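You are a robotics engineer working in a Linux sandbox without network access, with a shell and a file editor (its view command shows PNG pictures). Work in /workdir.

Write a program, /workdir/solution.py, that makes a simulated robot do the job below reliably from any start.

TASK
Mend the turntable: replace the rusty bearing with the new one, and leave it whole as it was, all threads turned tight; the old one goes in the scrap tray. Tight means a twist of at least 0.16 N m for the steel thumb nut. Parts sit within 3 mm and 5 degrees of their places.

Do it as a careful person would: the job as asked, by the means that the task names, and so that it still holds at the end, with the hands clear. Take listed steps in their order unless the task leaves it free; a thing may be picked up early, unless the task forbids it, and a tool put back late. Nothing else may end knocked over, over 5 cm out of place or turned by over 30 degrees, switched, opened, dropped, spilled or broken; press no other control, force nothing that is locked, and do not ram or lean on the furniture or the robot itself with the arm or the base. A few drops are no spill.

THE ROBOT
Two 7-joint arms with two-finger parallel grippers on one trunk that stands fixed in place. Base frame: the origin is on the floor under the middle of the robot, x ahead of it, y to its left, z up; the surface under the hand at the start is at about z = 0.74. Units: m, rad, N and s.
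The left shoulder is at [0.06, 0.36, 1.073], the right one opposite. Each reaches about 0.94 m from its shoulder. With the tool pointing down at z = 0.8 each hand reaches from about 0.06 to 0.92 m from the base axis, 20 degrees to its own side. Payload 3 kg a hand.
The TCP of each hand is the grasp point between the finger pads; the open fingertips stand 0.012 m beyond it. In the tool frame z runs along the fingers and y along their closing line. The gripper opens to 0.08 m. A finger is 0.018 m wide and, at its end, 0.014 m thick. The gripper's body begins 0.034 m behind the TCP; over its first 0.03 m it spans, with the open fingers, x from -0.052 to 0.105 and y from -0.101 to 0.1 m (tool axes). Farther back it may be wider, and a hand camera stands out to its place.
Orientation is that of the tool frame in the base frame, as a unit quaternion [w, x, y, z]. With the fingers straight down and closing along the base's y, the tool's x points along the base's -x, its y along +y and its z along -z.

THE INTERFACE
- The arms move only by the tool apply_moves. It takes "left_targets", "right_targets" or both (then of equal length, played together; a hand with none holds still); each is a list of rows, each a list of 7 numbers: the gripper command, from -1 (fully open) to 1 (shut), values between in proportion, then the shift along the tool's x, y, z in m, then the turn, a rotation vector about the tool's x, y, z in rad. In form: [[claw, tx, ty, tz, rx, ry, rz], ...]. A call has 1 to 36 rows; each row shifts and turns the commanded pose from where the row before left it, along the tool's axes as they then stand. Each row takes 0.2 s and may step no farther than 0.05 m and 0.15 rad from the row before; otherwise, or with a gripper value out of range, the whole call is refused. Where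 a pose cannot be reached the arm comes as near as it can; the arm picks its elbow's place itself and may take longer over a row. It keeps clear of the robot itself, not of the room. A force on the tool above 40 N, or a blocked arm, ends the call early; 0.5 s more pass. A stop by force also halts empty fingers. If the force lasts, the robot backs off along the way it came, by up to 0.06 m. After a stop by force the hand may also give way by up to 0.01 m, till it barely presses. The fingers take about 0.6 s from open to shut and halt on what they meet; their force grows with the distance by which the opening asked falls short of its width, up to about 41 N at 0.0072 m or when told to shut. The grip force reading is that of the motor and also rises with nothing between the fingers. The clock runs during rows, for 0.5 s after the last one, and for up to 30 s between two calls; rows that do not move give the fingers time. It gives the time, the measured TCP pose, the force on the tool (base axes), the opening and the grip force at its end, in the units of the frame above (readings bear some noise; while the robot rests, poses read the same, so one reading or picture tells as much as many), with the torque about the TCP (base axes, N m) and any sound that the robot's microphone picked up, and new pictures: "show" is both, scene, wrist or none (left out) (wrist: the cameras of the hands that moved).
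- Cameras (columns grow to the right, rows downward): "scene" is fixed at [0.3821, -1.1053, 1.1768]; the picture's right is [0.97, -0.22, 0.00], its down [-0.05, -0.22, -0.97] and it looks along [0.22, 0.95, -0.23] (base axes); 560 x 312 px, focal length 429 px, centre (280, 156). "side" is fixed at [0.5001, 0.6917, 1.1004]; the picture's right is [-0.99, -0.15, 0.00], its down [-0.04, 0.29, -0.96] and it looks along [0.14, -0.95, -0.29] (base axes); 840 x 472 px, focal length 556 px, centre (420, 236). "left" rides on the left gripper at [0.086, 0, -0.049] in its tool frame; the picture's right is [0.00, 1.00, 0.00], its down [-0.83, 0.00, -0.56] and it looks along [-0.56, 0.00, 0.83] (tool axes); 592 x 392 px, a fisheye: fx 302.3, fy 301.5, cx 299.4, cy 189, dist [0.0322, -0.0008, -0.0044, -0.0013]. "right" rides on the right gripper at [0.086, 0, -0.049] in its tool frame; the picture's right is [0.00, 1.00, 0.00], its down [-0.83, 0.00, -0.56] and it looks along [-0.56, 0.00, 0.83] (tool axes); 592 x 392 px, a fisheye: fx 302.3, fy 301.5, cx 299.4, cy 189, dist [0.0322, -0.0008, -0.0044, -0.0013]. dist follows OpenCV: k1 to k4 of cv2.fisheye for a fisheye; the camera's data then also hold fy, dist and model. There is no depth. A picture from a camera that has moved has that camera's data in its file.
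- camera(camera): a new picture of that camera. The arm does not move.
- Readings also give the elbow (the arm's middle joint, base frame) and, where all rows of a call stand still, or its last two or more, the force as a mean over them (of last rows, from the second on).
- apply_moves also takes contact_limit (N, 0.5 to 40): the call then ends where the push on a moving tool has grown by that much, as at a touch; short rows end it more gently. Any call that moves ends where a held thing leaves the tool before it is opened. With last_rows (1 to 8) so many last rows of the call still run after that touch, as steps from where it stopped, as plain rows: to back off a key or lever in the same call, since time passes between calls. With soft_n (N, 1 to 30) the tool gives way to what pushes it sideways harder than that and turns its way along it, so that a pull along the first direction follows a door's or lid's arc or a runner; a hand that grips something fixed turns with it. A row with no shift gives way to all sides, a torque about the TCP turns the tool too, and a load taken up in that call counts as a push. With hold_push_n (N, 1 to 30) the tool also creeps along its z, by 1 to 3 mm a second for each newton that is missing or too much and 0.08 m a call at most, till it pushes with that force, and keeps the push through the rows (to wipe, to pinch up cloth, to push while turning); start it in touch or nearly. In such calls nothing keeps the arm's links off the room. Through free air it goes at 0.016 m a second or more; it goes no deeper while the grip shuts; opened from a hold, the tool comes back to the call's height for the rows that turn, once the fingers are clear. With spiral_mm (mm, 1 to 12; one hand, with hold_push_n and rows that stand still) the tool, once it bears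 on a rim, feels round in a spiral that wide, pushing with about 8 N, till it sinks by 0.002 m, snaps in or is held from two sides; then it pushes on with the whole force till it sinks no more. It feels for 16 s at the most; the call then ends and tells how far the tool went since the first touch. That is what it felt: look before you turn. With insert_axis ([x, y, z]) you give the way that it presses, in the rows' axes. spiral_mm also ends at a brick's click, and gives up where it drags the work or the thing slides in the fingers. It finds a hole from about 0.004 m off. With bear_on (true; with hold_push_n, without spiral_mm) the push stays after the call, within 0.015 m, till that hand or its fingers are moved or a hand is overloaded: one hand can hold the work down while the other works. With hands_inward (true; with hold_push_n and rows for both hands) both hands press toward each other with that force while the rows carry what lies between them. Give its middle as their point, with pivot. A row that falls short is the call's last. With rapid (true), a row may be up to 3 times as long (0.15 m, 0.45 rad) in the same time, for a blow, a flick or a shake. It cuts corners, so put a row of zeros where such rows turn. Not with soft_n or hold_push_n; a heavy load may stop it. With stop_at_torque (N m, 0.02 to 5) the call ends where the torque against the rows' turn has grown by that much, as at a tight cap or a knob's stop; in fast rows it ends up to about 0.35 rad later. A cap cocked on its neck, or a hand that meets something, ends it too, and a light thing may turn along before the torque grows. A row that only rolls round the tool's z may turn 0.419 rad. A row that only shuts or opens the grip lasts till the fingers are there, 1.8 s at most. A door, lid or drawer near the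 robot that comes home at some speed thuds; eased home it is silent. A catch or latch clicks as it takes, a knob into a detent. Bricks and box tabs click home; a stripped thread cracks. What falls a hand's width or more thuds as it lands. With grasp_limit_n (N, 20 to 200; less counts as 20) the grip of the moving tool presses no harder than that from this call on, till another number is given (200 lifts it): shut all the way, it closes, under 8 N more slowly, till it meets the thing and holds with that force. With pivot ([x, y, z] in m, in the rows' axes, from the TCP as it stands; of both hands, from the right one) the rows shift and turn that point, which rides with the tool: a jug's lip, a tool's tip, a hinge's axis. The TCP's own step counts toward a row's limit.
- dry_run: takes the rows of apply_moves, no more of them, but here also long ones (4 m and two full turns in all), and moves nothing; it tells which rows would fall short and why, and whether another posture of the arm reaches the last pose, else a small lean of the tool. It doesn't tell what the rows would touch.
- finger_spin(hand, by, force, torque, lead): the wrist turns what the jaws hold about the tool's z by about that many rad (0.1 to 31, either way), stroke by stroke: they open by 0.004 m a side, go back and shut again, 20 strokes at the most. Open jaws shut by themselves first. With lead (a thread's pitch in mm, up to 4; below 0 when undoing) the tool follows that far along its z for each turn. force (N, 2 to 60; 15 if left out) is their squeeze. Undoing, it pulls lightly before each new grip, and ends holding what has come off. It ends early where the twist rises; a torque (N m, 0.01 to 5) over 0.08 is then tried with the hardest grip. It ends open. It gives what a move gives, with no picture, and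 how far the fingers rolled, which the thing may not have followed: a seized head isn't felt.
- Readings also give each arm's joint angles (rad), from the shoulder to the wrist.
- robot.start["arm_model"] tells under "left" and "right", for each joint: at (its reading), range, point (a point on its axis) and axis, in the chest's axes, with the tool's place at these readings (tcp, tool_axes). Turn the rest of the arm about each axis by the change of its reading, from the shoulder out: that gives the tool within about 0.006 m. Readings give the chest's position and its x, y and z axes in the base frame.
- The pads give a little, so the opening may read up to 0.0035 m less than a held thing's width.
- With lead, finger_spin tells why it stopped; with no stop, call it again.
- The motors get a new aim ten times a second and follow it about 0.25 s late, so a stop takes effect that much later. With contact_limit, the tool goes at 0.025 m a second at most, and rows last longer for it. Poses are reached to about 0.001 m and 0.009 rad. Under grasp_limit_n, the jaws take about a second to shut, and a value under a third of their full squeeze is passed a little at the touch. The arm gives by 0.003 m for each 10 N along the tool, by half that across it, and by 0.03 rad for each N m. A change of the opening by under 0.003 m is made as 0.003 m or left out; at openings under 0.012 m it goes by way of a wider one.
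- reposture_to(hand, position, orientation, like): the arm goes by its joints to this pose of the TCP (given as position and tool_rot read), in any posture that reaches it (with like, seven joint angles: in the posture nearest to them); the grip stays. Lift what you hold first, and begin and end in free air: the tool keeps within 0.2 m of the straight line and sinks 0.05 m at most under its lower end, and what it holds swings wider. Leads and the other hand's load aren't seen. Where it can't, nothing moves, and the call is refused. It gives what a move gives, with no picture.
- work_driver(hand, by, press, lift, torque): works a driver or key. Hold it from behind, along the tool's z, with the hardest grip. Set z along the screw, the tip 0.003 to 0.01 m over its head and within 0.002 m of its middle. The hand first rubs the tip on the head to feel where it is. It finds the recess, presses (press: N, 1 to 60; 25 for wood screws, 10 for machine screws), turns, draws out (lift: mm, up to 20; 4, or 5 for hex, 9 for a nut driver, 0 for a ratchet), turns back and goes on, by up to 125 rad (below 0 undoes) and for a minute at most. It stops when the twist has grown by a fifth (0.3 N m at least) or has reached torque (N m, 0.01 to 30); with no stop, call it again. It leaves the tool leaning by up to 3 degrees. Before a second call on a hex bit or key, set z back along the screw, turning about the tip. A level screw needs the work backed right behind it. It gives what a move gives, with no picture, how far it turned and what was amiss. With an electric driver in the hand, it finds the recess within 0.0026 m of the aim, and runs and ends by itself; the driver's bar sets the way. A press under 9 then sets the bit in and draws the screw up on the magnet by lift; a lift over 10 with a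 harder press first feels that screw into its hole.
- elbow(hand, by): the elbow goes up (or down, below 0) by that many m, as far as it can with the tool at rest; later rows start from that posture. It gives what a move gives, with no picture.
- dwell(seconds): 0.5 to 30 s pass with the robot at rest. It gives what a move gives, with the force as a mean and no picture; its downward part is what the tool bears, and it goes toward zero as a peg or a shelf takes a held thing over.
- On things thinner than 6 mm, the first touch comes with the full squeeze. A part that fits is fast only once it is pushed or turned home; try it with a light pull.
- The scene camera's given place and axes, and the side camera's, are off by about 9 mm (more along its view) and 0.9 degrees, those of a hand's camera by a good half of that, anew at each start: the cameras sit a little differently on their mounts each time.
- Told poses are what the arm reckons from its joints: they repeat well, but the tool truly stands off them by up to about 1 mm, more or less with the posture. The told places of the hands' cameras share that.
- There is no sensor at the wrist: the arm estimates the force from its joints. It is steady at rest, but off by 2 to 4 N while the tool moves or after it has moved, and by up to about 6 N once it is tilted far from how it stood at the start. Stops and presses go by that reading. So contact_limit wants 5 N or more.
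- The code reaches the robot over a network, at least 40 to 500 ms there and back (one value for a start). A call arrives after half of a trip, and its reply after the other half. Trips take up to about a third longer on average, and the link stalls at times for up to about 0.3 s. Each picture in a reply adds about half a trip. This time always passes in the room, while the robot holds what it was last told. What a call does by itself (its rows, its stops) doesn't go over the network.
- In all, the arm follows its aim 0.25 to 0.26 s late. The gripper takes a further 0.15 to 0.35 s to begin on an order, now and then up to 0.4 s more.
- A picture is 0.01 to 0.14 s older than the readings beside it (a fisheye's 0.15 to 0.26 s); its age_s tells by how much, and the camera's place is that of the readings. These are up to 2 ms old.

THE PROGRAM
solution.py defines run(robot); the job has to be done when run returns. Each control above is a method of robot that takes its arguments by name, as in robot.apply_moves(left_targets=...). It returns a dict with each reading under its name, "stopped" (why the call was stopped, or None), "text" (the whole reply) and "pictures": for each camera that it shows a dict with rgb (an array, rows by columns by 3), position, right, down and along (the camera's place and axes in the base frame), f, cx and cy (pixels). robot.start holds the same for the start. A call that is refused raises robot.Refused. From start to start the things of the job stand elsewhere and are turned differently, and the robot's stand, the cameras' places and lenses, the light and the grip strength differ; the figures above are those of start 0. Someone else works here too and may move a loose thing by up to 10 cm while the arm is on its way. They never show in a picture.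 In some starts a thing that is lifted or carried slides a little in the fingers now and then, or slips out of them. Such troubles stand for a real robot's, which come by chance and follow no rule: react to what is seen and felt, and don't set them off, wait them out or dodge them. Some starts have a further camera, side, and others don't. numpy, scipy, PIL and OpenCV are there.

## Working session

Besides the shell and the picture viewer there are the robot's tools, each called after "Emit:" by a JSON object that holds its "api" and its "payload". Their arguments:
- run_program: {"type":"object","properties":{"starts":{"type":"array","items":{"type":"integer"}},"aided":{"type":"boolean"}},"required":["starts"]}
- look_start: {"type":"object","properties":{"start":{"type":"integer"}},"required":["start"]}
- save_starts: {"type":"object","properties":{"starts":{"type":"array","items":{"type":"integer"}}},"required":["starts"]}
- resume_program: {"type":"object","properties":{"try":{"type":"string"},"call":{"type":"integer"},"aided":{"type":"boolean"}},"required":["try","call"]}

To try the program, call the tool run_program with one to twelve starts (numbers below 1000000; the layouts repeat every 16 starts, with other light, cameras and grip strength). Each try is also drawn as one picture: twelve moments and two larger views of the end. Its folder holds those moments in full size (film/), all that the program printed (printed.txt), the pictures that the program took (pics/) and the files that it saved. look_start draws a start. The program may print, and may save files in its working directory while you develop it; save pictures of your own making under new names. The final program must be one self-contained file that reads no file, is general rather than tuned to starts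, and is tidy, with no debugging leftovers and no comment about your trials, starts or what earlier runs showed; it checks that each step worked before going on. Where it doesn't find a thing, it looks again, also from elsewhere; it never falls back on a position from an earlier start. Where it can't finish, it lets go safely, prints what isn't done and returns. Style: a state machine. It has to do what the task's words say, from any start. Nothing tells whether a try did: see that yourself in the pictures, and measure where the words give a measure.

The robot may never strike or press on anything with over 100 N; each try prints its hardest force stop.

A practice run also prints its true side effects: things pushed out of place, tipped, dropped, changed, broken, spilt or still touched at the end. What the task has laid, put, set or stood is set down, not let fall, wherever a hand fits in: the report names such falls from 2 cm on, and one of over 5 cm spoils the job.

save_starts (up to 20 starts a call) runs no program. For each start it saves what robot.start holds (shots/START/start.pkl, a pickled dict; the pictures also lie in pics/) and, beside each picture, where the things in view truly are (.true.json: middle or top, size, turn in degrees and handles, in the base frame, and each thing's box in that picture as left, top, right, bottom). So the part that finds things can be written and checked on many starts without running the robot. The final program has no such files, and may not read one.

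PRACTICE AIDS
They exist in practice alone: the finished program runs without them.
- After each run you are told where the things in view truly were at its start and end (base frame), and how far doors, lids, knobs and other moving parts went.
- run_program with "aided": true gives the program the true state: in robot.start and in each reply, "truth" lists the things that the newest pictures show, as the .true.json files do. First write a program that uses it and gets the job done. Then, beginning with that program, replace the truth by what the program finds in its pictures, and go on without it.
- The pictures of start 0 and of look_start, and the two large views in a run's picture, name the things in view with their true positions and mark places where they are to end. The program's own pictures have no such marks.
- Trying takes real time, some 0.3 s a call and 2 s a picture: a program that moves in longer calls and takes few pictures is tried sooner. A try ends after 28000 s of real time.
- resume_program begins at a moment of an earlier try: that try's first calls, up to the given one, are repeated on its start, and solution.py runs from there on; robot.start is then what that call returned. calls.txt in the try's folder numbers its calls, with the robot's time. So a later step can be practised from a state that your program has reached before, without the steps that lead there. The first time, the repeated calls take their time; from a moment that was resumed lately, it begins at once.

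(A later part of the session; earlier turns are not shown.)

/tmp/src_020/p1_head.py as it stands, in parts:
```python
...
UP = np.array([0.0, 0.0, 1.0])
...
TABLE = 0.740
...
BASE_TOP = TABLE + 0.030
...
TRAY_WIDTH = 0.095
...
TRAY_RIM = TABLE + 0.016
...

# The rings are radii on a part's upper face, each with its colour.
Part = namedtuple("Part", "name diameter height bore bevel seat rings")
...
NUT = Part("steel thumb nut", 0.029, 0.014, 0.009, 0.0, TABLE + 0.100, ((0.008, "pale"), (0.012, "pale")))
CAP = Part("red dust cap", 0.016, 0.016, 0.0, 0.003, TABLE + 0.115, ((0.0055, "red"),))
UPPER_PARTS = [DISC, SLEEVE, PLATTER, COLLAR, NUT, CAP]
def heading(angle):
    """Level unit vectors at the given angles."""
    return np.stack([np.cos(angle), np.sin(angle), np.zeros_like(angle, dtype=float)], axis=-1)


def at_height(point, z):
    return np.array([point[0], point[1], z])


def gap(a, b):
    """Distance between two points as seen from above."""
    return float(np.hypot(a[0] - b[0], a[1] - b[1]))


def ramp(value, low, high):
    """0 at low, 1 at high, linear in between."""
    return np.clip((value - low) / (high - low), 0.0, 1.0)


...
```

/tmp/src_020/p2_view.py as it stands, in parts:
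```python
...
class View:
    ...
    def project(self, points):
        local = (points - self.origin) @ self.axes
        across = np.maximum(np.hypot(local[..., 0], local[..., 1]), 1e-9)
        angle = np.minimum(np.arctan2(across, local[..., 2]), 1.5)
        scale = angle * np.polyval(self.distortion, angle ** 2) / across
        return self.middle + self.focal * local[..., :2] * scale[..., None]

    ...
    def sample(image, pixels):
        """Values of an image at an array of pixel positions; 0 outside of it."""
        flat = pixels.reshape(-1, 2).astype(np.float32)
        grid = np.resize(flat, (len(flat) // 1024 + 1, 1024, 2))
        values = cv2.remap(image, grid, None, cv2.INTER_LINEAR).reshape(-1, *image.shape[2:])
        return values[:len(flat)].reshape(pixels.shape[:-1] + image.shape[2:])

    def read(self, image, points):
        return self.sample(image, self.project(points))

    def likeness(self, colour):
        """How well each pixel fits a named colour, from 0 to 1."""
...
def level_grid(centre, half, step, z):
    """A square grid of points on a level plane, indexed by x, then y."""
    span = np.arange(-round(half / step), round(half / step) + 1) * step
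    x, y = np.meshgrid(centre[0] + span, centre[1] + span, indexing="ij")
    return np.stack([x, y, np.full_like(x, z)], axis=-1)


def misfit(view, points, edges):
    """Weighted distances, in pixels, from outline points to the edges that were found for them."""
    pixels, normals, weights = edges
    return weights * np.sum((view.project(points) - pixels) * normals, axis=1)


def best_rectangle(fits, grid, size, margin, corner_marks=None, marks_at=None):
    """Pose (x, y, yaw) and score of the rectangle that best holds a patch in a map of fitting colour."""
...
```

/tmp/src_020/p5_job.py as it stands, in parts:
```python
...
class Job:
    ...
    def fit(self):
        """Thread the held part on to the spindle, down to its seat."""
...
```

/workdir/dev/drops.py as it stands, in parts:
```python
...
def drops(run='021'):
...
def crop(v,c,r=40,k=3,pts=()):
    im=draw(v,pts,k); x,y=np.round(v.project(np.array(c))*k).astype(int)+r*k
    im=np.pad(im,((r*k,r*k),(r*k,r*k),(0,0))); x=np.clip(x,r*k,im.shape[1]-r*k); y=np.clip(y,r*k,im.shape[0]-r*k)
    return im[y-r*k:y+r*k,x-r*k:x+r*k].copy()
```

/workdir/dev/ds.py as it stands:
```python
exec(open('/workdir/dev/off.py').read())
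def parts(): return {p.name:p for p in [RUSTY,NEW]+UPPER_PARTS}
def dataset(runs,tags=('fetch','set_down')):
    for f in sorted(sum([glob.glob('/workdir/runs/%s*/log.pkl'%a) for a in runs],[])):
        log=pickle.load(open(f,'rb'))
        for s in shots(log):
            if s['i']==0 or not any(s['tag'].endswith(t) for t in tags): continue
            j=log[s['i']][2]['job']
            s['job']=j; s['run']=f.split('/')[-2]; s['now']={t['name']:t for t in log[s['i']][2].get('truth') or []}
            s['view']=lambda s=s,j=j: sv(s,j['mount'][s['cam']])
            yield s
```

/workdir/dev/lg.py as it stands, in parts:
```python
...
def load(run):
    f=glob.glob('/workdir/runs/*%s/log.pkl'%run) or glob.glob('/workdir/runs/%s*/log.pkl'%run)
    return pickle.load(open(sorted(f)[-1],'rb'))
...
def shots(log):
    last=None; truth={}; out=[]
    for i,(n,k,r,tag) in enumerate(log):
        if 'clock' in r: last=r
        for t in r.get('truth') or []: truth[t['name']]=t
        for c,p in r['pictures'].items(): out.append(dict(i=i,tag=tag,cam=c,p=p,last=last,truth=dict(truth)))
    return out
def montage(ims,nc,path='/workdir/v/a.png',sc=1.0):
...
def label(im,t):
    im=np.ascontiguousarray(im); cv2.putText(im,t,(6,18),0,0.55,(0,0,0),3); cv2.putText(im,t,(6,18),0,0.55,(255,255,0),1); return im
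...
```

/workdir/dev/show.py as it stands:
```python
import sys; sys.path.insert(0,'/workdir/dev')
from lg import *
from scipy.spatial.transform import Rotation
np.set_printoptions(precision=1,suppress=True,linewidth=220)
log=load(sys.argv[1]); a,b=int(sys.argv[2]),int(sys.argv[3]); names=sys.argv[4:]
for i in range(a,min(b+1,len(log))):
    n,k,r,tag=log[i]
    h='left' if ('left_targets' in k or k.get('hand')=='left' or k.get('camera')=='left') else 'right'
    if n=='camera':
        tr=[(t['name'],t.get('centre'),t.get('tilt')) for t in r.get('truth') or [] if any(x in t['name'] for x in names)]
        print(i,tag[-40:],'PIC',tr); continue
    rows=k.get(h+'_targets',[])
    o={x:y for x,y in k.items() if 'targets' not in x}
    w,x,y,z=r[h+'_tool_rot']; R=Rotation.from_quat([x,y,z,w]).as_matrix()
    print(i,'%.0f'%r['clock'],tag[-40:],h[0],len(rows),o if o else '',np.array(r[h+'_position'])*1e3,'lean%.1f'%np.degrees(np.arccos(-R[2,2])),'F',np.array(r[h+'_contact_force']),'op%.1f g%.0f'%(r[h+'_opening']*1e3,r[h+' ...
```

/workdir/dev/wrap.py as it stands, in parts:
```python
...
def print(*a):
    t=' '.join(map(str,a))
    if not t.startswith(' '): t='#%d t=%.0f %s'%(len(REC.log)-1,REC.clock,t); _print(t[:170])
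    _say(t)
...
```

View /workdir/v/a.png

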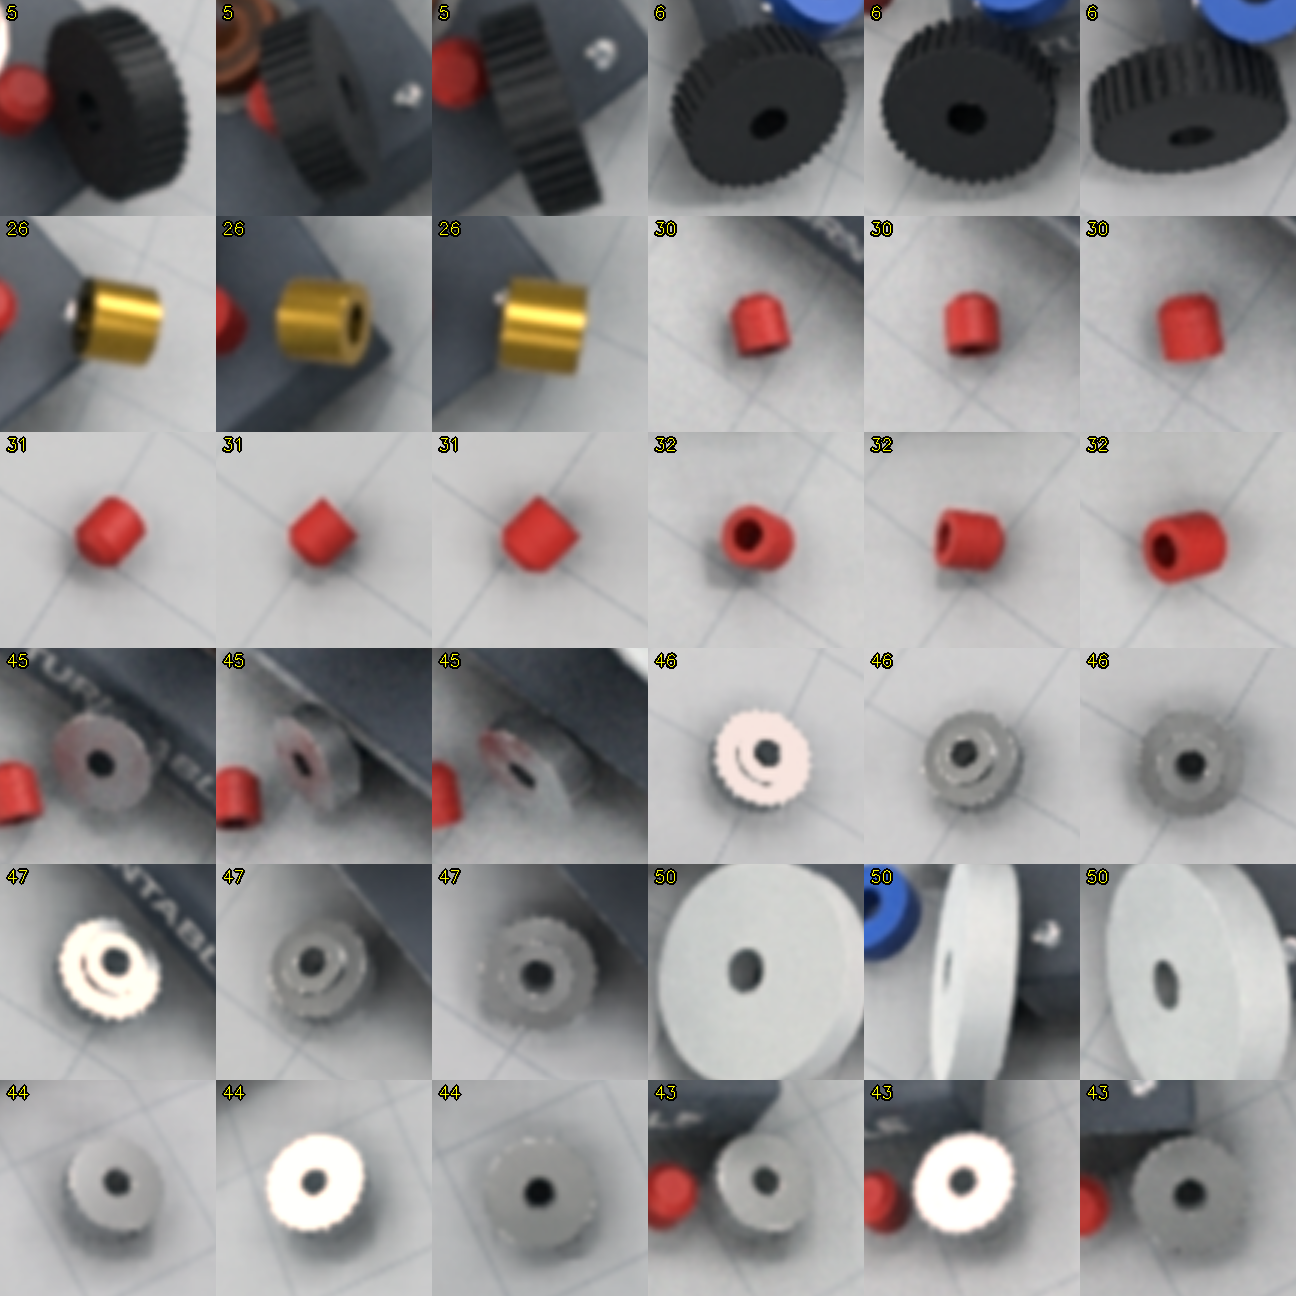

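```bash
cd /workdir && python3 - <<'E'
import re
p='src/p1_head.py'; s=open(p).read()
s=s.replace('# The rings are radii on a part\'s upper face, each with its colour.','# A part with a bevel is closed on top. The rings are radii on the upper face, each with its colour.')
s=s.replace('CAP = Part("red dust cap", 0.016, 0.016, 0.0, 0.003,','CAP = Part("red dust cap", 0.016, 0.016, 0.010, 0.003,')
open(p,'w').write(s)
E
cat > src/p3_parts.py <<'E'


# ---------------------------------------------------------------------------------------------- parts and trays

Pose = namedtuple("Pose", "centre axis")


def circle(axis, count):
    """Unit vectors all round an axis."""
    first = np.cross(axis, UP if abs(axis[2]) < 0.9 else heading(0.0))
    first /= np.linalg.norm(first)
    angles = np.arange(count)[:, None] * 2 * np.pi / count
    return np.cos(angles) * first + np.sin(angles) * np.cross(axis, first)


def cylinder(centre, diameter, height, axis=UP):
    """Points on both rims of a cylinder."""
    rim = centre + circle(axis, 24) * diameter / 2
    return np.vstack([rim - axis * height / 2, rim + axis * height / 2])


def stand(part, axis):
    """Height of a part's middle over its lowest point."""
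    return (part.diameter * np.hypot(axis[0], axis[1]) + part.height * abs(axis[2])) / 2


def part_outline(part, pose, eye):
    """Points, tangents and outward directions of a part's silhouette, and of its bore's near rim where that is open."""
    sight, axis, radius = eye - pose.centre, pose.axis, part.diameter / 2
    near = 1.0 if sight @ axis > 0 else -1.0
    out = circle(axis, 48)
    ends = np.where(out @ sight > radius, -near, near)
    tip = np.abs(out @ sight) > abs(axis @ sight)
    inset, drop = (part.bevel * ((ends > 0) & corner)[:, None] for corner in (tip, ~tip))
    pieces = [(out * (radius - inset) + axis * (ends[:, None] * part.height / 2 - drop), np.cross(axis, out), out + axis * ends[:, None] * tip[:, None])]
    across = np.cross(axis, sight) / np.linalg.norm(sight)
    count = int(15 * np.linalg.norm(across) * (part.height - part.bevel) / part.diameter)
    levels = ((np.arange(count)[:, None] + 0.5) / max(count, 1)) * (part.height - part.bevel) - part.height / 2
    for side in (across, -across) if count else ():
        side = np.tile(side / np.linalg.norm(side), (count, 1))
        pieces.append((side * radius + levels * axis, np.tile(axis, (count, 1)), side))
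    if near < 0 or not part.bevel:
        pieces.append((out[::2] * part.bore / 2 + axis * near * part.height / 2, np.cross(axis, out[::2]), out[::2]))
    points, along, outward = map(np.vstack, zip(*pieces))
    return pose.centre + points, along, outward


def fit_part(views, part, pose, rise=1e-6, tilt=1e-6):
    """Refine a part's pose on its outline, and tell the share of it that agrees; height and axis may be off by rise and tilt."""
    spread, start = np.array([0.01, 0.01, rise, tilt, tilt, tilt]), pose.centre

    def errors(step):
        turn = Rotation.from_rotvec(step[3:]).as_matrix()
        moved = [pose.centre + step[:3] + (points - pose.centre) @ turn.T for points, _, _ in outlines]
        return np.concatenate([*map(misfit, views, moved, edges), (step + np.r_[pose.centre - start, 0, 0, 0]) / spread])

    for reach in (4, 2, 2):
        outlines = [part_outline(part, pose, view.origin) for view in views]
        edges = [view.edges(*outline, reach, view.visible) for view, outline in zip(views, outlines)]
        result = least_squares(errors, np.zeros(6), loss="cauchy", f_scale=reach / 3, x_scale=spread / 10)
        pose = Pose(pose.centre + result.x[:3], Rotation.from_rotvec(result.x[3:]).apply(pose.axis))
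    weights = np.concatenate([each[2] for each in edges])
    in_sight = sum(np.sum(view.read(view.visible, outline[0]) > 0.9) for view, outline in zip(views, outlines))
    return pose, float(weights @ (np.abs(result.fun[:-6]) < 1.3 * weights) / max(in_sight, 16))


def face_colours(view, part, top, visible):
    """How well the rings round the middle of a level face have the part's colours, from 0 to 1."""
    rings = [(top + circle(UP, 36) * radius, view.likeness(colour) * visible) for radius, colour in part.rings]
    return min(view.read(fits, ring).sum() / max(view.read(visible, ring).sum(), 8) for ring, fits in rings)


def resemblance(view, part, centre):
    """How much a place looks like the part lying flat: by its colours, its dark bore and its contrast with the ground."""
    top, out = centre + UP * part.height / 2, circle(UP, 36)
    face, ground = top + out * (part.diameter / 2 - 0.003), top + out * (part.diameter / 2 + 0.007)
    seen = view.read(view.visible, face) * view.read(view.visible, ground)
    contrast = ramp(np.abs(view.read(view.rgb, face) - view.read(view.rgb, ground)).max(axis=1), 0.04, 0.10)
    score = face_colours(view, part, top, view.visible) * (contrast @ seen) / max(seen.sum(), 24)
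    middle, rest = (np.median(view.read(view.rgb, points).max(axis=1)) for points in (top + out * part.bore / 5, face))
    return float(score * (ramp(middle / rest, 0.6, 0.8) if part.bevel else ramp(middle, 0.62, 0.48)))


def spot_part(view, part, centre, half, floor):
    """The likeliest places of a part that lies flat at this height, by its rims and its colour."""
    pixel = np.linalg.norm(view.origin - at_height(centre, floor)) / view.focal[0]
    step = max(pixel, 0.0005)
    grid = level_grid(centre, half + part.diameter / 2, step, floor + part.height)
    straight, slanted = np.moveaxis(grain(view.read(view.rgb, grid), view.read(view.visible, grid), step / pixel), 2, 0)
    offsets = level_grid((0, 0), part.diameter / 2 + 2 * step, step, 0)
    radius, twice = np.linalg.norm(offsets, axis=2), 2 * np.arctan2(offsets[..., 1], offsets[..., 0])

    def mean(field, kernel, factor=1.0):
        return cv2.filter2D(field.astype(np.float32), -1, (factor * kernel / kernel.sum()).astype(np.float32))

    rims = [np.exp(-((radius - size / 2) / step) ** 2) for size in (part.diameter, part.bore)[:1 if part.bevel else 2]]
    score = np.mean([mean(straight, rim, np.cos(twice)) + mean(slanted, rim, np.sin(twice)) for rim in rims], axis=0)
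    size, colour = part.rings[0]
    score *= ramp(mean(view.read(view.likeness(colour), grid), np.exp(-((radius - size) / step) ** 2)), 0.1, 0.5)
    score *= np.abs(grid[..., :2] - centre[:2]).max(axis=2) <= half
    return peaks(score, grid, 0.15, 3)[:4] - UP * part.height / 2


def find_part(view, part, centre, half, floor):
    """All that looks like this part lying flat near a place, as (pose, score), the best first."""
    fits = [fit_part([view], part, Pose(place, UP)) for place in spot_part(view, part, centre, half, floor)]
    enough = (0.5, 0.75) if part.bevel else (0.1, 0.3)
    return sorted([(pose, resemblance(view, part, pose.centre) * ramp(share, *enough)) for pose, share in fits], key=lambda fit: -fit[1])


def traces(view, part, centre, half):
    """Places, the best first, where a patch of a part's colour shows, or for a pale part a hole; however it lies."""
    grid = level_grid(centre, half, 0.001, TABLE + 0.015)
    colour = part.rings[0][1]
    fits, size = view.read(view.likeness(colour), grid), 1000 * part.diameter / 4
    score = cv2.GaussianBlur(fits, (0, 0), size) - cv2.GaussianBlur(fits, (0, 0), 3 * size)
    if colour in ("pale", "white"):
        light = view.read(view.rgb.max(axis=2), grid)
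        closed = cv2.morphologyEx(light, cv2.MORPH_CLOSE, np.ones((17, 17)))
        score = cv2.GaussianBlur(1 - light / (closed + 0.01), (0, 0), 2.5) * ramp(cv2.GaussianBlur(fits, (0, 0), 7), 0.4, 0.7)
    return peaks(score * view.read(view.visible, grid), grid, 0.2, 12)


def find_fallen(views, part, trace):
    """Pose and score of a part that lies in any way at all, near the line of sight to a trace in the first view."""
    colours = [np.max([view.likeness(colour) for _, colour in part.rings], axis=0) for view in views]
    grains = [cv2.GaussianBlur(grain(view.rgb, view.visible), (0, 0), 1.0) for view in views]
    maps = [np.dstack([each, colour, view.visible]) for each, colour, view in zip(grains, colours, views)]

    def scores(pose, shifts):
        total = 0
        for view, image in zip(views, maps):
            points, along, _ = part_outline(part, pose, view.origin)
            step = view.project(points + 1e-4 * along) - view.project(points)
            twice, length = 2 * np.arctan2(step[:, 1], step[:, 0]), np.linalg.norm(step, axis=1)
            offsets = (view.project(pose.centre + shifts) - view.project(pose.centre))[:, None]
            rim = view.sample(image, view.project(points) + offsets)
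            body = view.sample(image, view.project(pose.centre + 0.75 * (points[:48:2] - pose.centre)) + offsets)
            lined_up = rim[..., 0] @ (length * np.cos(twice)) - rim[..., 1] @ (length * np.sin(twice))
            total += lined_up / np.maximum(rim[..., 3] @ length, 0.7 * length.sum()) * ramp(body[..., 2].sum(axis=1) / (body[..., 3].sum(axis=1) + 1), 0.2, 0.7)
        return total / len(views)

    tilts = np.radians(np.arange(22.5, 180 if part.bevel else 91, 22.5))
    axes = [UP, -UP] + [UP * np.cos(tilt) + out * np.sin(tilt) for tilt in tilts for out in circle(UP, round(16 * np.sin(tilt)))]
    shifts = level_grid((0, 0), 0.004 + part.diameter / 6, 0.0015, 0).reshape(-1, 3)
    guesses = []
    for axis in axes:
        for floor in np.linspace(TABLE, BASE_TOP + 0.002, 5):
            z = floor + stand(part, axis)
            pose = Pose(trace + (views[0].origin - trace) * (z - trace[2]) / (views[0].origin[2] - trace[2]), axis)
            rated = scores(pose, shifts)
            guesses.append((rated.max(), Pose(pose.centre + shifts[rated.argmax()], axis)))
    poses = [fit_part(views, part, pose, 0.01, 0.3)[0] for _, pose in sorted(guesses, key=lambda guess: -guess[0])[:8]]
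    return max([(pose, float(scores(pose, np.zeros((1, 3)))[0])) for pose in poses], key=lambda fit: fit[1])


def find_tray(view, colour, centre, half):
    """Pose (x, y, yaw) of the tray of this colour, or None."""
    grid = level_grid(centre, half + TRAY_WIDTH, 0.002, TRAY_RIM - 0.002)
    pose, score = best_rectangle(view.read(view.likeness(colour), grid), grid, np.full(2, TRAY_WIDTH), 0.006)
    return pose if score > 0.55 else None
E
python3 - <<'E'
p='/workdir/src/p2_view.py'; s=open(p).read()
s=s.replace('''def misfit(view''','''def peaks(score, grid, least, apart):
    """The points of a grid where a score is highest for so many cells around, the best first."""
    chosen = (score >= cv2.dilate(score, np.ones((2 * apart + 1,) * 2))) & (score > least)
    return grid[chosen][np.argsort(-score[chosen])]


def grain(image, visible, scale=1.0):
    """Cosine and sine of twice the direction in which an image changes, fading where it hardly does."""
    first, second = np.gradient(image, axis=(0, 1))
    power = (first ** 2 + second ** 2).mean(axis=2) + (0.012 * scale) ** 2
    weight = cv2.erode(visible, np.ones((3, 3))) / power
    return np.dstack([(first ** 2 - second ** 2).mean(axis=2) * weight, (2 * first * second).mean(axis=2) * weight]).astype(np.float32)


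def misfit(view''')
open(p,'w').write(s)
E
cat > /tmp/b.py <<'E'
exec(open('/workdir/dev/drops.py').read())
D=pickle.load(open('/tmp/drops.pkl','rb')); P=parts(); ims=[]
ks=list(map(int,sys.argv[1:])) or range(len(D))
for k in ks:
    d=D[k]; part=P[d['name']]; c=np.array(d['truth']['centre']); V=[sv(g,d['job']['mount'][g['cam']]) for g in d['shots']]
    ranks=[]
    for v in V:
        T=traces(v,part,c,0.25); ray=c+(v.origin-c)*(TABLE+0.015-c[2])/(v.origin[2]-c[2])
        m=[i for i,t in enumerate(T) if gap(t,ray)<0.004+part.diameter/4]; ranks.append('%s/%d'%(m[0] if m else '-',len(T)))
    tr=T[m[0]] if m else ray
    t0=time.time(); pose,sc=find_fallen(V[:1:-1],part,tr)
    tilt=np.degrees(np.arccos(np.clip(pose.axis[2],-1,1))); tt=d['truth']['tilt']
    if not part.bevel: tilt=min(tilt,180-tilt); tt=min(tt,180-tt)
    print(k,part.name[-8:],' '.join(ranks),'sc %.2f'%sc,((pose.centre-c)*1e3).round(1),'tilt %d/%d'%(tilt,tt),'%.1fs'%(time.time()-t0),'' if np.linalg.norm(pose.centre-c)<0.004 and abs(tilt-tt)<12 else '<<<<')
    if len(ks)<20: ims+=[label(crop(v,c,36,3,[part_outline(part,pose,v.origin)[0]]),str(k)) for v in V[2:]]
if ims: montage(ims,6)
E
python3 /tmp/b.py
```

```text
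0 dex disc 0/2 0/2 0/1 0/2 0/1 sc 0.61 [-0.3  0.1  1.9] tilt 2/0 1.2s 
1 dex disc 1/2 1/2 2/3 0/1 0/1 sc 0.57 [1.4 1.1 0.8] tilt 2/0 1.3s 
2 dex disc 0/6 0/9 0/6 0/6 0/5 sc 0.69 [-0.4  0.   1.6] tilt 2/0 1.2s 
3 dex disc 0/3 0/4 0/1 0/6 0/3 sc 0.72 [-0.1  1.   1.4] tilt 1/0 1.3s 
4 dex disc 1/2 0/4 0/4 0/4 0/2 sc 0.70 [-0.5  1.6  1.3] tilt 26/25 1.3s 
5 dex disc 0/7 0/6 0/4 1/5 1/3 sc 0.51 [0.4 0.6 1.7] tilt 89/90 1.3s 
6 dex disc 1/2 0/4 0/4 1/3 0/2 sc 0.69 [-0.1  0.2  2.4] tilt 59/58 1.2s 
7 dex disc 0/1 0/2 0/1 0/2 0/1 sc 0.57 [-0.3 -0.7  1.9] tilt 26/25 1.3s 
8 dex disc 1/4 0/9 0/6 0/8 0/3 sc 0.71 [-0.7  1.2  1.6] tilt 14/16 1.2s 
9 dex disc 0/5 0/6 0/7 0/4 0/4 sc 0.72 [-1.1 -1.2  2. ] tilt 2/0 1.2s 
10 e collar 0/2 0/2 0/2 0/2 0/2 sc 0.87 [-1.2 -0.3  2.3] tilt 1/0 1.0s 
11 e collar 0/2 0/2 0/1 0/1 0/2 sc 0.88 [-1.9 -0.4  2.9] tilt 0/0 1.0s 
12 e collar 0/2 0/2 0/2 0/2 0/2 sc 0.90 [-0.2  0.3  1.8] tilt 1/0 1.0s 
13 e collar 0/2 0/2 -/3 -/3 1/3 sc 0.15 [  0.8   2.6 -70. ] tilt 89/0 1.2s <<<<
14 e collar 0/2 0/2 0/1 0/2 0/2 sc 0.81 [-0.4  0.4  2.6] tilt 1/0 1.0s 
15 e collar 0/3 0/3 0/3 0/3 0/3 sc 0.89 [ 0.5 -0.   3.1] tilt 0/0 1.0s 
16 e collar 0/1 0/2 0/1 0/2 0/2 sc 0.88 [-0.6  1.   2.5] tilt 1/0 1.0s 
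17 e collar 0/2 0/1 0/1 0/1 0/1 sc 0.90 [-1.1  0.1  2.6] tilt 1/0 1.0s 
18 s sleeve 0/3 0/2 0/2 -/2 0/3 sc 0.79 [-1.2  0.3  2.4] tilt 2/0 0.8s 
19 s sleeve 0/3 0/2 0/2 0/2 0/3 sc 0.80 [-1.2  0.9  2. ] tilt 2/0 0.8s 
20 s sleeve 0/3 0/1 0/1 0/1 0/1 sc 0.77 [-0.1  1.7  0.6] tilt 1/0 0.9s 
21 s sleeve 0/2 0/2 0/2 0/2 0/2 sc 0.78 [0.2 0.9 1.9] tilt 1/0 0.8s 
22 s sleeve 0/2 -/1 0/1 0/1 0/1 sc 0.46 [ 1.9 -0.5 -1.6] tilt 79/12 0.9s <<<<
23 s sleeve -/0 0/2 0/1 0/2 0/1 sc 0.75 [-0.2 -0.3  1.9] tilt 89/90 0.9s 
24 s sleeve 0/5 0/6 0/2 0/2 0/4 sc 0.71 [-1.2 -1.5  3. ] tilt 89/90 0.9s 
25 s sleeve 0/6 0/3 0/2 0/2 0/3 sc 0.73 [ 0.5 -0.2  1.4] tilt 89/90 0.9s 
26 s sleeve 0/1 0/1 0/1 0/1 0/1 sc 0.65 [ 0.6 -0.1  2. ] tilt 89/90 0.8s 
27 dust cap 0/6 0/5 0/5 0/4 0/5 sc 0.82 [-0.5  0.5  2.7] tilt 2/0 1.0s 
28 dust cap 0/6 0/6 0/5 0/6 0/5 sc 0.87 [0.1 0.7 1.5] tilt 0/0 1.0s 
29 dust cap 0/7 0/7 0/7 0/7 0/7 sc 0.66 [0.6 0.  2.6] tilt 1/0 1.0s 
30 dust cap 0/9 0/7 0/7 0/6 0/6 sc 0.82 [ 0.1 -0.2  1.4] tilt 90/88 1.0s 
31 dust cap 0/6 0/6 0/3 0/6 0/7 sc 0.84 [0.5 1.6 1.4] tilt 88/90 1.0s 
32 dust cap 0/4 0/4 0/1 0/4 0/3 sc 0.85 [-0.5 -0.4  2.2] tilt 133/135 1.0s 
33 dust cap -/3 0/4 0/3 0/4 0/4 sc 0.87 [ 0.7 -0.4  3.7] tilt 40/135 1.0s <<<<
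34 dust cap -/9 0/8 0/4 0/7 0/8 sc 0.89 [-1.   1.1  5. ] tilt 1/180 1.0s <<<<
35  bearing 0/16 0/21 0/11 0/16 0/18 sc 0.80 [-0.3  1.2  1.7] tilt 1/0 1.0s 
36  bearing 0/13 1/14 1/13 0/13 0/4 sc 0.78 [-0.9  0.4  2.1] tilt 11/0 1.0s 
37  bearing 0/7 0/8 0/11 0/9 0/5 sc 0.80 [-0.9  1.1  2.3] tilt 0/0 1.0s 
38  bearing 0/10 0/10 0/7 0/9 0/7 sc 0.79 [-0.8  0.1  1.1] tilt 5/6 1.0s 
39  bearing 0/15 0/17 0/12 0/11 0/12 sc 0.83 [-0.8  0.   0.9] tilt 22/23 1.0s 
40  bearing 0/12 1/14 0/13 0/13 0/7 sc 0.67 [-0.4  0.6  1.9] tilt 87/90 1.0s 
41  bearing 0/8 0/8 0/14 0/12 1/6 sc 0.81 [-0.4  0.9  0.8] tilt 1/0 1.0s 
42 humb nut 0/24 0/24 0/19 0/22 0/24 sc 0.63 [-0.3 -1.   1.9] tilt 2/0 1.1s 
43 humb nut 0/10 0/21 2/18 0/21 0/16 sc 0.60 [-0.5  0.5  2.2] tilt 2/0 1.1s 
44 humb nut 1/21 0/22 0/21 0/21 0/18 sc 0.59 [-0.3  0.4  2.3] tilt 3/0 1.1s 
45 humb nut 6/12 1/20 0/25 -/18 5/19 sc 0.35 [-7.2  1.4  1.5] tilt 12/62 1.2s <<<<
46 humb nut 0/10 0/15 0/14 0/12 0/18 sc 0.71 [-1.4 -0.9  0.6] tilt 3/0 1.2s 
47 humb nut 0/13 0/16 0/18 1/21 0/20 sc 0.63 [-1.1  1.5  1.4] tilt 13/0 1.1s <<<<
48  platter -/10 0/9 0/3 0/9 0/8 sc 0.80 [0.6 0.5 1.8] tilt 0/0 1.3s 
49  platter 0/5 0/7 0/8 0/8 0/7 sc 0.86 [-0.5  0.1  0.9] tilt 18/19 1.4s 
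50  platter -/6 1/10 0/10 -/6 1/6 sc 0.82 [-1.  -0.4  1.8] tilt 57/57 1.4s 
51  platter 0/6 0/10 0/7 0/8 0/12 sc 0.83 [-0.3 -0.2  1.8] tilt 0/0 1.4s 
52  platter 0/7 0/8 0/9 0/10 0/7 sc 0.79 [-1.4 -1.   1.8] tilt 0/0 1.4s 
53  platter 0/6 0/7 0/7 0/8 0/9 sc 0.81 [0.9 1.5 0.4] tilt 0/0 1.4s 
54  platter 0/5 0/9 0/10 0/11 0/7 sc 0.79 [-0.7  0.1  1.7] tilt 1/0 1.4s 
55  platter 0/8 0/9 0/11 0/9 0/6 sc 0.80 [-0.9  1.4  1. ] tilt 0/0 1.4s 
56  platter 0/6 0/3 0/8 0/4 0/5 sc 0.87 [ 0.3 -0.2  2.1] tilt 0/0 1.4s 
57  platter 1/4 0/8 0/11 0/11 0/6 sc 0.84 [0.2 0.9 1.3] tilt 0/0 1.4s 
```

```bash
cd /workdir && cat > dev/slide.py <<'E'
import sys; sys.path.insert(0,'/workdir/dev')
from lg import *
from scipy.spatial.transform import Rotation
for f in sorted(sum([glob.glob('/workdir/runs/%s*/log.pkl'%a) for a in sys.argv[1:]],[])):
    log=pickle.load(open(f,'rb')); out=[]
    for s in shots(log):
        j=log[s['i']][2].get('job')
        if not j or not j['held']: continue
        t=[t for t in log[s['i']][2].get('truth') or [] if t['name']==j['held']]
        if not t: continue
        t=t[0]; w,x,y,z=s['last'][s['cam']+'_tool_rot']; R=Rotation.from_quat([x,y,z,w]).as_matrix(); h=R[:,2]*[1,1,0]; h/=np.linalg.norm(h)+1e-9
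        d=(np.array(t['centre'])-s['last'][s['cam']+'_position'])*1e3
        out.append('%s(%.0f,%.0f,%d)'%(j['held'].split()[-1][:3],d@h,d[2]-t['size'][2]*500+19,t['tilt']))
    print(f.split('/')[-2][4:],' '.join(out))
E
python3 dev/slide.py 020 016; python3 dev/show.py 020_start108 326 338 cap; python3 dev/show.py 020_start110 403 409 cap
```

```text
start0 bea(1,-0,0) bea(0,1,0) dis(1,1,0) sle(0,-1,0) pla(0,1,0) col(1,-0,0) nut(1,-1,0) cap(-0,2,0)
start1 bea(0,-0,0) bea(0,1,0) dis(1,-0,0) sle(1,1,0) pla(0,1,0) col(-1,0,0)
start11 bea(0,-1,0) bea(1,-1,0)
start14 bea(-0,0,0) bea(1,1,0) dis(0,1,0) sle(-1,-0,0) pla(0,-0,0) col(0,1,0) nut(-0,1,0) cap(-0,1,0)
start2 bea(1,-1,1) bea(3,0,0) dis(1,-1,0) sle(1,-1,0) pla(2,1,0) col(2,0,0) nut(2,-0,0) cap(2,0,0)
start4 bea(1,-1,0) bea(-1,-0,0) dis(-0,1,0) sle(-1,1,0) pla(0,0,0) col(1,-1,0) nut(1,-1,0) cap(-0,0,0)
start5 bea(1,0,0) bea(2,0,0) dis(1,0,0) sle(-0,1,3) pla(1,-0,0) col(1,-1,0) nut(1,0,0) cap(-0,-0,0)
start9 bea(3,-0,0) bea(2,1,0) dis(0,-0,0) sle(1,-0,0) pla(1,-0,0) pla(1,-1,0) pla(1,-0,0) pla(1,-1,0) pla(1,-0,0) pla(1,-1,0) pla(1,-1,0) pla(1,-0,0) pla(1,-0,0) pla(2,-1,0) pla(2,-1,0) pla(2,-0,0) pla(2,-0,0) pla(2,-1,0) pla(1,-0,0) pla(1,-0,0) pla(1,-1,0) pla(1,-0,0) pla(2,-1,0) pla(1,-1,0) pla(1,-1,0) pla(1,-0,0) pla(1,-0,0) pla(1,-0,0) pla(2,-1,0) pla(1,-1,0) pla(1,-0,0) pla(1,-0,0) pla(1,-1,0) pla(1,0,0) pla(1,-0,0) pla(2,-0,0) pla(2,-0,0) pla(1,-0,0) pla(2,0,0) pla(1,-0,0) pla(2,0,0) pla(2,-0,0) pla(2,-0,0) pla(2,-0,0) pla(1,-0,0) pla(2,-0,0) pla(2,-0,0) pla(1,-0,0) pla(2,0,0) pla(2,0,0) pla(1,0,0) pla(2,-1,0) pla(2,0,0) pla(1,-1,0) pla(2,-1,0) pla(1,-1,0) pla(1,-0,0) pla(2,-1,0) pla(44,-177,180) pla(86,-316,180)
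start102 bea(1,0,0) bea(1,0,0) dis(1,1,1) sle(1,1,0) pla(2,-1,0) col(1,-0,0) nut(1,-0,1) cap(1,-0,0)
start103 bea(-0,-0,0) bea(-1,0,0) dis(-1,0,0) sle(-1,-1,0) pla(0,1,0) col(0,0,0) nut(-0,1,0) cap(0,0,0)
start104 bea(1,0,0) bea(1,-0,0) dis(37,-184,0) dis(71,-321,0)
start105 bea(1,-1,0) bea(1,0,0)
start106 bea(-0,0,0) bea(0,0,0) dis(-0,0,0) sle(1,1,0) pla(0,1,0) col(1,-1,0) nut(1,1,0) cap(1,0,1)
start107 bea(1,-0,0) bea(1,-0,0) dis(36,-183,0) dis(70,-321,0)
start108 bea(1,0,0) bea(1,1,0) dis(1,-0,0) sle(1,-0,0) pla(1,0,0) col(-0,-0,0) nut(1,1,0) cap(2,0,1)
start109 bea(0,-0,0) bea(0,-0,0) dis(-0,0,0) sle(-0,-0,0) pla(1,1,0) col(1,0,0) nut(1,1,0) cap(-0,1,0)
start110 bea(-1,0,0) bea(1,0,1) dis(-0,1,1) sle(0,-0,0) pla(0,1,0) col(0,1,0) nut(0,1,0) cap(1,1,0)
start111 bea(-0,-0,0) bea(1,0,0) dis(2,1,0) sle(0,-0,0) pla(0,1,0) col(1,0,0) nut(1,0,1) cap(1,-1,1)
start97 bea(-1,-0,0) bea(2,0,0) dis(0,1,0) sle(0,-0,0) pla(1,-0,0) col(0,0,0) nut(1,-0,0) cap(-0,1,0)
start99 bea(1,-0,0) bea(0,0,1) dis(1,1,0) sle(1,0,0) pla(0,0,0) col(2,-0,0) nut(1,0,0) cap(2,-0,0)
326 535 fetch/close_on/feel_to/lift_to/move/play l 4 {'contact_limit': 8} [610.4   9.8 759.1] lean45.0 F [ 0.2  0.4 -1.6] op34.3 g0 
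327 537 fetch/close_on/grip/play l 1 {'grasp_limit_n': 200} [610.3   9.8 759.1] lean44.9 F [ 0.3  0.2 -1.7] op14.8 g39 
328 538 fetch/lift_to/move/play l 5  [611.4  10.3 891.9] lean44.9 F [-0.6  2.  -3.1] op14.8 g38 
329 540 fit/hover/travel/move/play l 6  [701.4   2.  891.9] lean44.9 F [ 0.2  0.6 -2.8] op14.8 g39 
330 fit/hover PIC [('red dust cap', [0.703, 0.003, 0.881], 1)]
331 541 fit/move/play l 1  [701.8   2.7 888.3] lean44.9 F [ 0.6  0.9 -2.4] op14.8 g39 
332 543 fit/feel_to/lift_to/move/play l 4 {'contact_limit': 7} [701.8   2.  882.5] lean44.9 F [-1.2  1.3 -1.4] op14.8 g40 stopped in row 4 (left hand): the force on the tool changed by as much as was asked; the c
333 547 fit/push_down/play l 6 {'hold_push_n': 15, 'insert_axis': [-0.7071067811865476, -2.7755575615628914e-17, 0.7071067811865474], 'spiral_mm': 4} [700.1   2.1 873.6] lean44.9 F [ 0.2  0.9 -2.4] op14.8 g39 stopped in row 6 (left hand): it sank and bears again, or is held from two sides; the comm
334 548 fit/grip/play l 1  [700.2   2.2 873.6] lean44.9 F [-0.1  1.3 -3. ] op33.8 g0 
335 549 fit/hover/travel/lift_to/move/play l 1  [700.1   2.5 891.8] lean44.8 F [ 0.3 -0.3 -2. ] op33.8 g0 
336 550 fit/hover/travel/move/play l 3  [701.5   1.4 895.7] lean44.8 F [-0.6  1.4 -2.9] op33.8 g0 
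337 fit/hover PIC [('red dust cap', [0.701, 0.003, 0.863], 0)]
338 553 inspect/look_down_on/travel/move/play l 9  [ 627.8 -159.7  942.3] lean44.9 F [-0.5  0.4 -3.1] op33.8 g0 
403 fit/hover PIC [('red dust cap', [0.789, -0.017, 0.881], 0), ('blue dropper cap', [0.552, 0.5, 0.751], 0)]
404 797 fit/move/play r 1  [788.5 -16.8 888.3] lean44.9 F [0.9 1.  1.5] op15.0 g34 
405 799 fit/feel_to/lift_to/move/play r 4 {'contact_limit': 7} [788.6 -16.9 874.1] lean44.9 F [ 1.8 -0.8  0.8] op15.0 g34 stopped in row 4 (right hand): the force on the tool changed by as much as was asked; the 
406 801 fit/push_down/play r 6 {'hold_push_n': 14, 'insert_axis': [-0.7071067811865477, 0.0, 0.7071067811865476]} [788.1 -16.9 872.9] lean45.1 F [-1.5 -2.5 13. ] op15.0 g34 
407 802 fit/grip/play r 1  [788.1 -16.9 872.8] lean45.1 F [ 1.9 -1.  -0.1] op34.1 g0 
408 803 fit/hover/travel/lift_to/move/play r 1  [788.7 -17.6 883.9] lean45.1 F [ 1.5 -0.1 -0.3] op34.1 g0 
409 804 regroup/lift_to/move/play r 1  [789.1 -18.1 892.6] lean44.7 F [1.7 0.3 0.6] op34.1 g0 
```

```bash
cd /workdir && for a in "3 31 33" "3 106 108" "5 103 105" "7 116 118" "8 94 96" "9 36 38"; do set -- $a; python3 dev/show.py 021_start$1 $2 $3 zzz | grep -v PIC | cut -c1-150; python3 - <<E
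import sys; sys.path.insert(0,'/workdir/dev')
from lg import *
log=load('021_start$1'); r=log[$3][2]; print([l[:230] for l in r['text'].split('\n') if 'reach' in l or 'short' in l], {k:v for k,v in r.items() if 'joint' in k})
E
done; python3 - <<'E'
import sys; sys.path.insert(0,'/workdir/dev')
from lg import *
log=load('021_start3'); print([j['range'] for j in log[0][2]['arm_model']['left']['joints']] if 'joints' in log[0][2]['arm_model']['left'] else log[0][2]['arm_model']['left'])
E
```

```text
31 60 park/look_down_on/travel/move/play l 12  [293.2 130.3 972.4] lean45.0 F [-0.2 -2.   0.4] op79.6 g0 
33 63 park/travel/move/play l 7  [250.3 171.7 920.4] lean44.8 F [-0.7 -0.7  1.2] op79.6 g0 
["left hand out of reach, approached as far as the arm can: row 4 (row 4: the arm would meet the robot's body; short by 0.02 m and 0.0 rad)"] {'left_joint angles': [1.876, -0.654, -0.74, 3.037, -1.26, 1.339, -0.564], 'right_joint angles': [-0.08, -0.6, -0.307, 2.491, -0.185, 1.236, 0.654], "left joints allow a turn about the tool's z of": [0.0, -2.618]}
106 214 park/look_down_on/travel/move/play l 10  [361.2 159.3 972.2] lean45.2 F [-0.4 -2.   0.3] op79.8 g0 
108 215 park/travel/move/play l 7  [350.5 166.2 960.9] lean45.1 F [-2.5 -1.6  2.8] op79.8 g0 
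['left hand out of reach, approached as far as the arm can: row 1 (row 1: joint 1 at its end (1 is at the shoulder); short by 0.008 m and 0.0 rad)'] {'left_joint angles': [2.857, 1.576, -1.545, 2.838, 1.026, 0.988, -2.288], 'right_joint angles': [-0.082, -0.599, -0.305, 2.491, -0.183, 1.237, 0.654], "left joints allow a turn about the tool's z of": [1.396, -4.363]}
103 200 park/travel/move/play r 7  [ 397.  -394.   891.7] lean45.2 F [ 4.  -1.4 -1.8] op79.9 g0 
105 202 park/travel/move/play r 9  [ 298.5 -393.1  891.7] lean45.0 F [ 3.5 -0.5 -2.4] op79.9 g0 
["right hand out of reach, approached as far as the arm can: row 4 (row 4: the arm would meet the robot's body; short by 0.004 m and 0.0 rad)"] {'left_joint angles': [0.042, -0.672, -0.138, 2.676, -0.942, 1.222, -1.295], 'right_joint angles': [0.997, -0.504, -0.761, 3.033, -1.147, 1.276, -0.387], "right joints allow a turn about the tool's z of": [2.443, -0.873]}
116 214 park/look_down_on/travel/move/play l 11  [359.7 221.3 972.4] lean45.0 F [2.8 3.2 0.8] op79.9 g0 
118 216 park/travel/move/play l 7  [303.2 246.3 919.2] lean45.3 F [ 2.5  2.3 -0.3] op79.9 g0 
["left hand out of reach, approached as far as the arm can: row 4 (row 4: the arm would meet the robot's body; short by 0.018 m and 0.0 rad)"] {'left_joint angles': [1.511, -0.627, -0.716, 3.033, -1.253, 1.316, -0.569], 'right_joint angles': [-0.19, -0.588, -0.215, 2.496, -0.122, 1.222, 0.51], "left joints allow a turn about the tool's z of": [0.175, -2.618]}
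94 174 park/look_down_on/travel/move/play l 11  [ 521.2   81.7 1080.1] lean45.1 F [ 0.1 -1.5 -0.5] op79.9 g0 
96 178 park/look_down_on/travel/move/play l 16  [220.1 175.2 988.9] lean45.0 F [ 1.7 -1.6 -0.1] op79.9 g0 
["left hand out of reach, approached as far as the arm can: row 12 (row 12: the arm would meet the robot's body; short by 0.008 m and 0.0 rad)"] {'left_joint angles': [2.039, -1.026, -0.639, 3.035, -1.114, 1.723, -0.665], 'right_joint angles': [-0.157, -0.59, -0.244, 2.494, -0.141, 1.225, 0.522], "left joints allow a turn about the tool's z of": [0.0, -1.047]}
36 68 park/travel/move/play r 7  [274.6 -41.6 891.9] lean44.9 F [ 0.4  0.1 -1.3] op80.0 g0 
38 72 park/travel/move/play r 9  [ 217.9 -160.7  891.7] lean45.0 F [ 1.1  1.  -1.1] op80.0 g0 
["right hand out of reach, approached as far as the arm can: row 6 (row 6: the arm would meet the robot's body; short by 0.024 m and 0.0 rad)"] {'left_joint angles': [0.152, -0.677, -0.225, 2.665, -0.988, 1.279, -1.258], 'right_joint angles': [1.986, -0.483, -0.731, 3.033, -1.211, 1.22, -0.443], "right joints allow a turn about the tool's z of": [2.443, 0.0]}
{'at': [0.10996, -0.26738, 0.12322, 2.50402, 0.03875, 0.90129, 0.2042], 'range': [[-2.86234, 2.86234], [-1.72788, 1.72788], [-2.86234, 2.86234], [0.10472, 3.03687], [-2.86234, 2.86234], [-0.57596, 3.12414], [-3.64774, 2.07694]], 'point': [[0.06, 0.36, 0.0], [0.06, 0.36, 0.0], [-0.023, 0.3692, 0.3048], [0.0544, 0.3504, 0.3264], [0.3991, 0.2759, 0.1535], [0.3991, 0.2759, 0.1535], [0.4855, 0.2582, 0.0467]], 'axis': [[0.0, 0.0, -1.0], [0.1097, 0.994, 0.0], [0.2627, -0.029, -0.9644], [0.2267, 0.9734, 0.0325], [-0.7694, 0.1585, 0.6188], [0.2034, 0.9791, 0.0021], [-0.0026, -0.0016, 1.0]], 'slides': [False, False, False, False, False, False, False], 'tcp': [0.4858, 0.2583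, -0.0533], 'tool_axes': [[-1.0, 0.0006, -0.0026], [0.0006, 1.0, 0.0016], [0.0026, 0.0016, -1.0]]}
```

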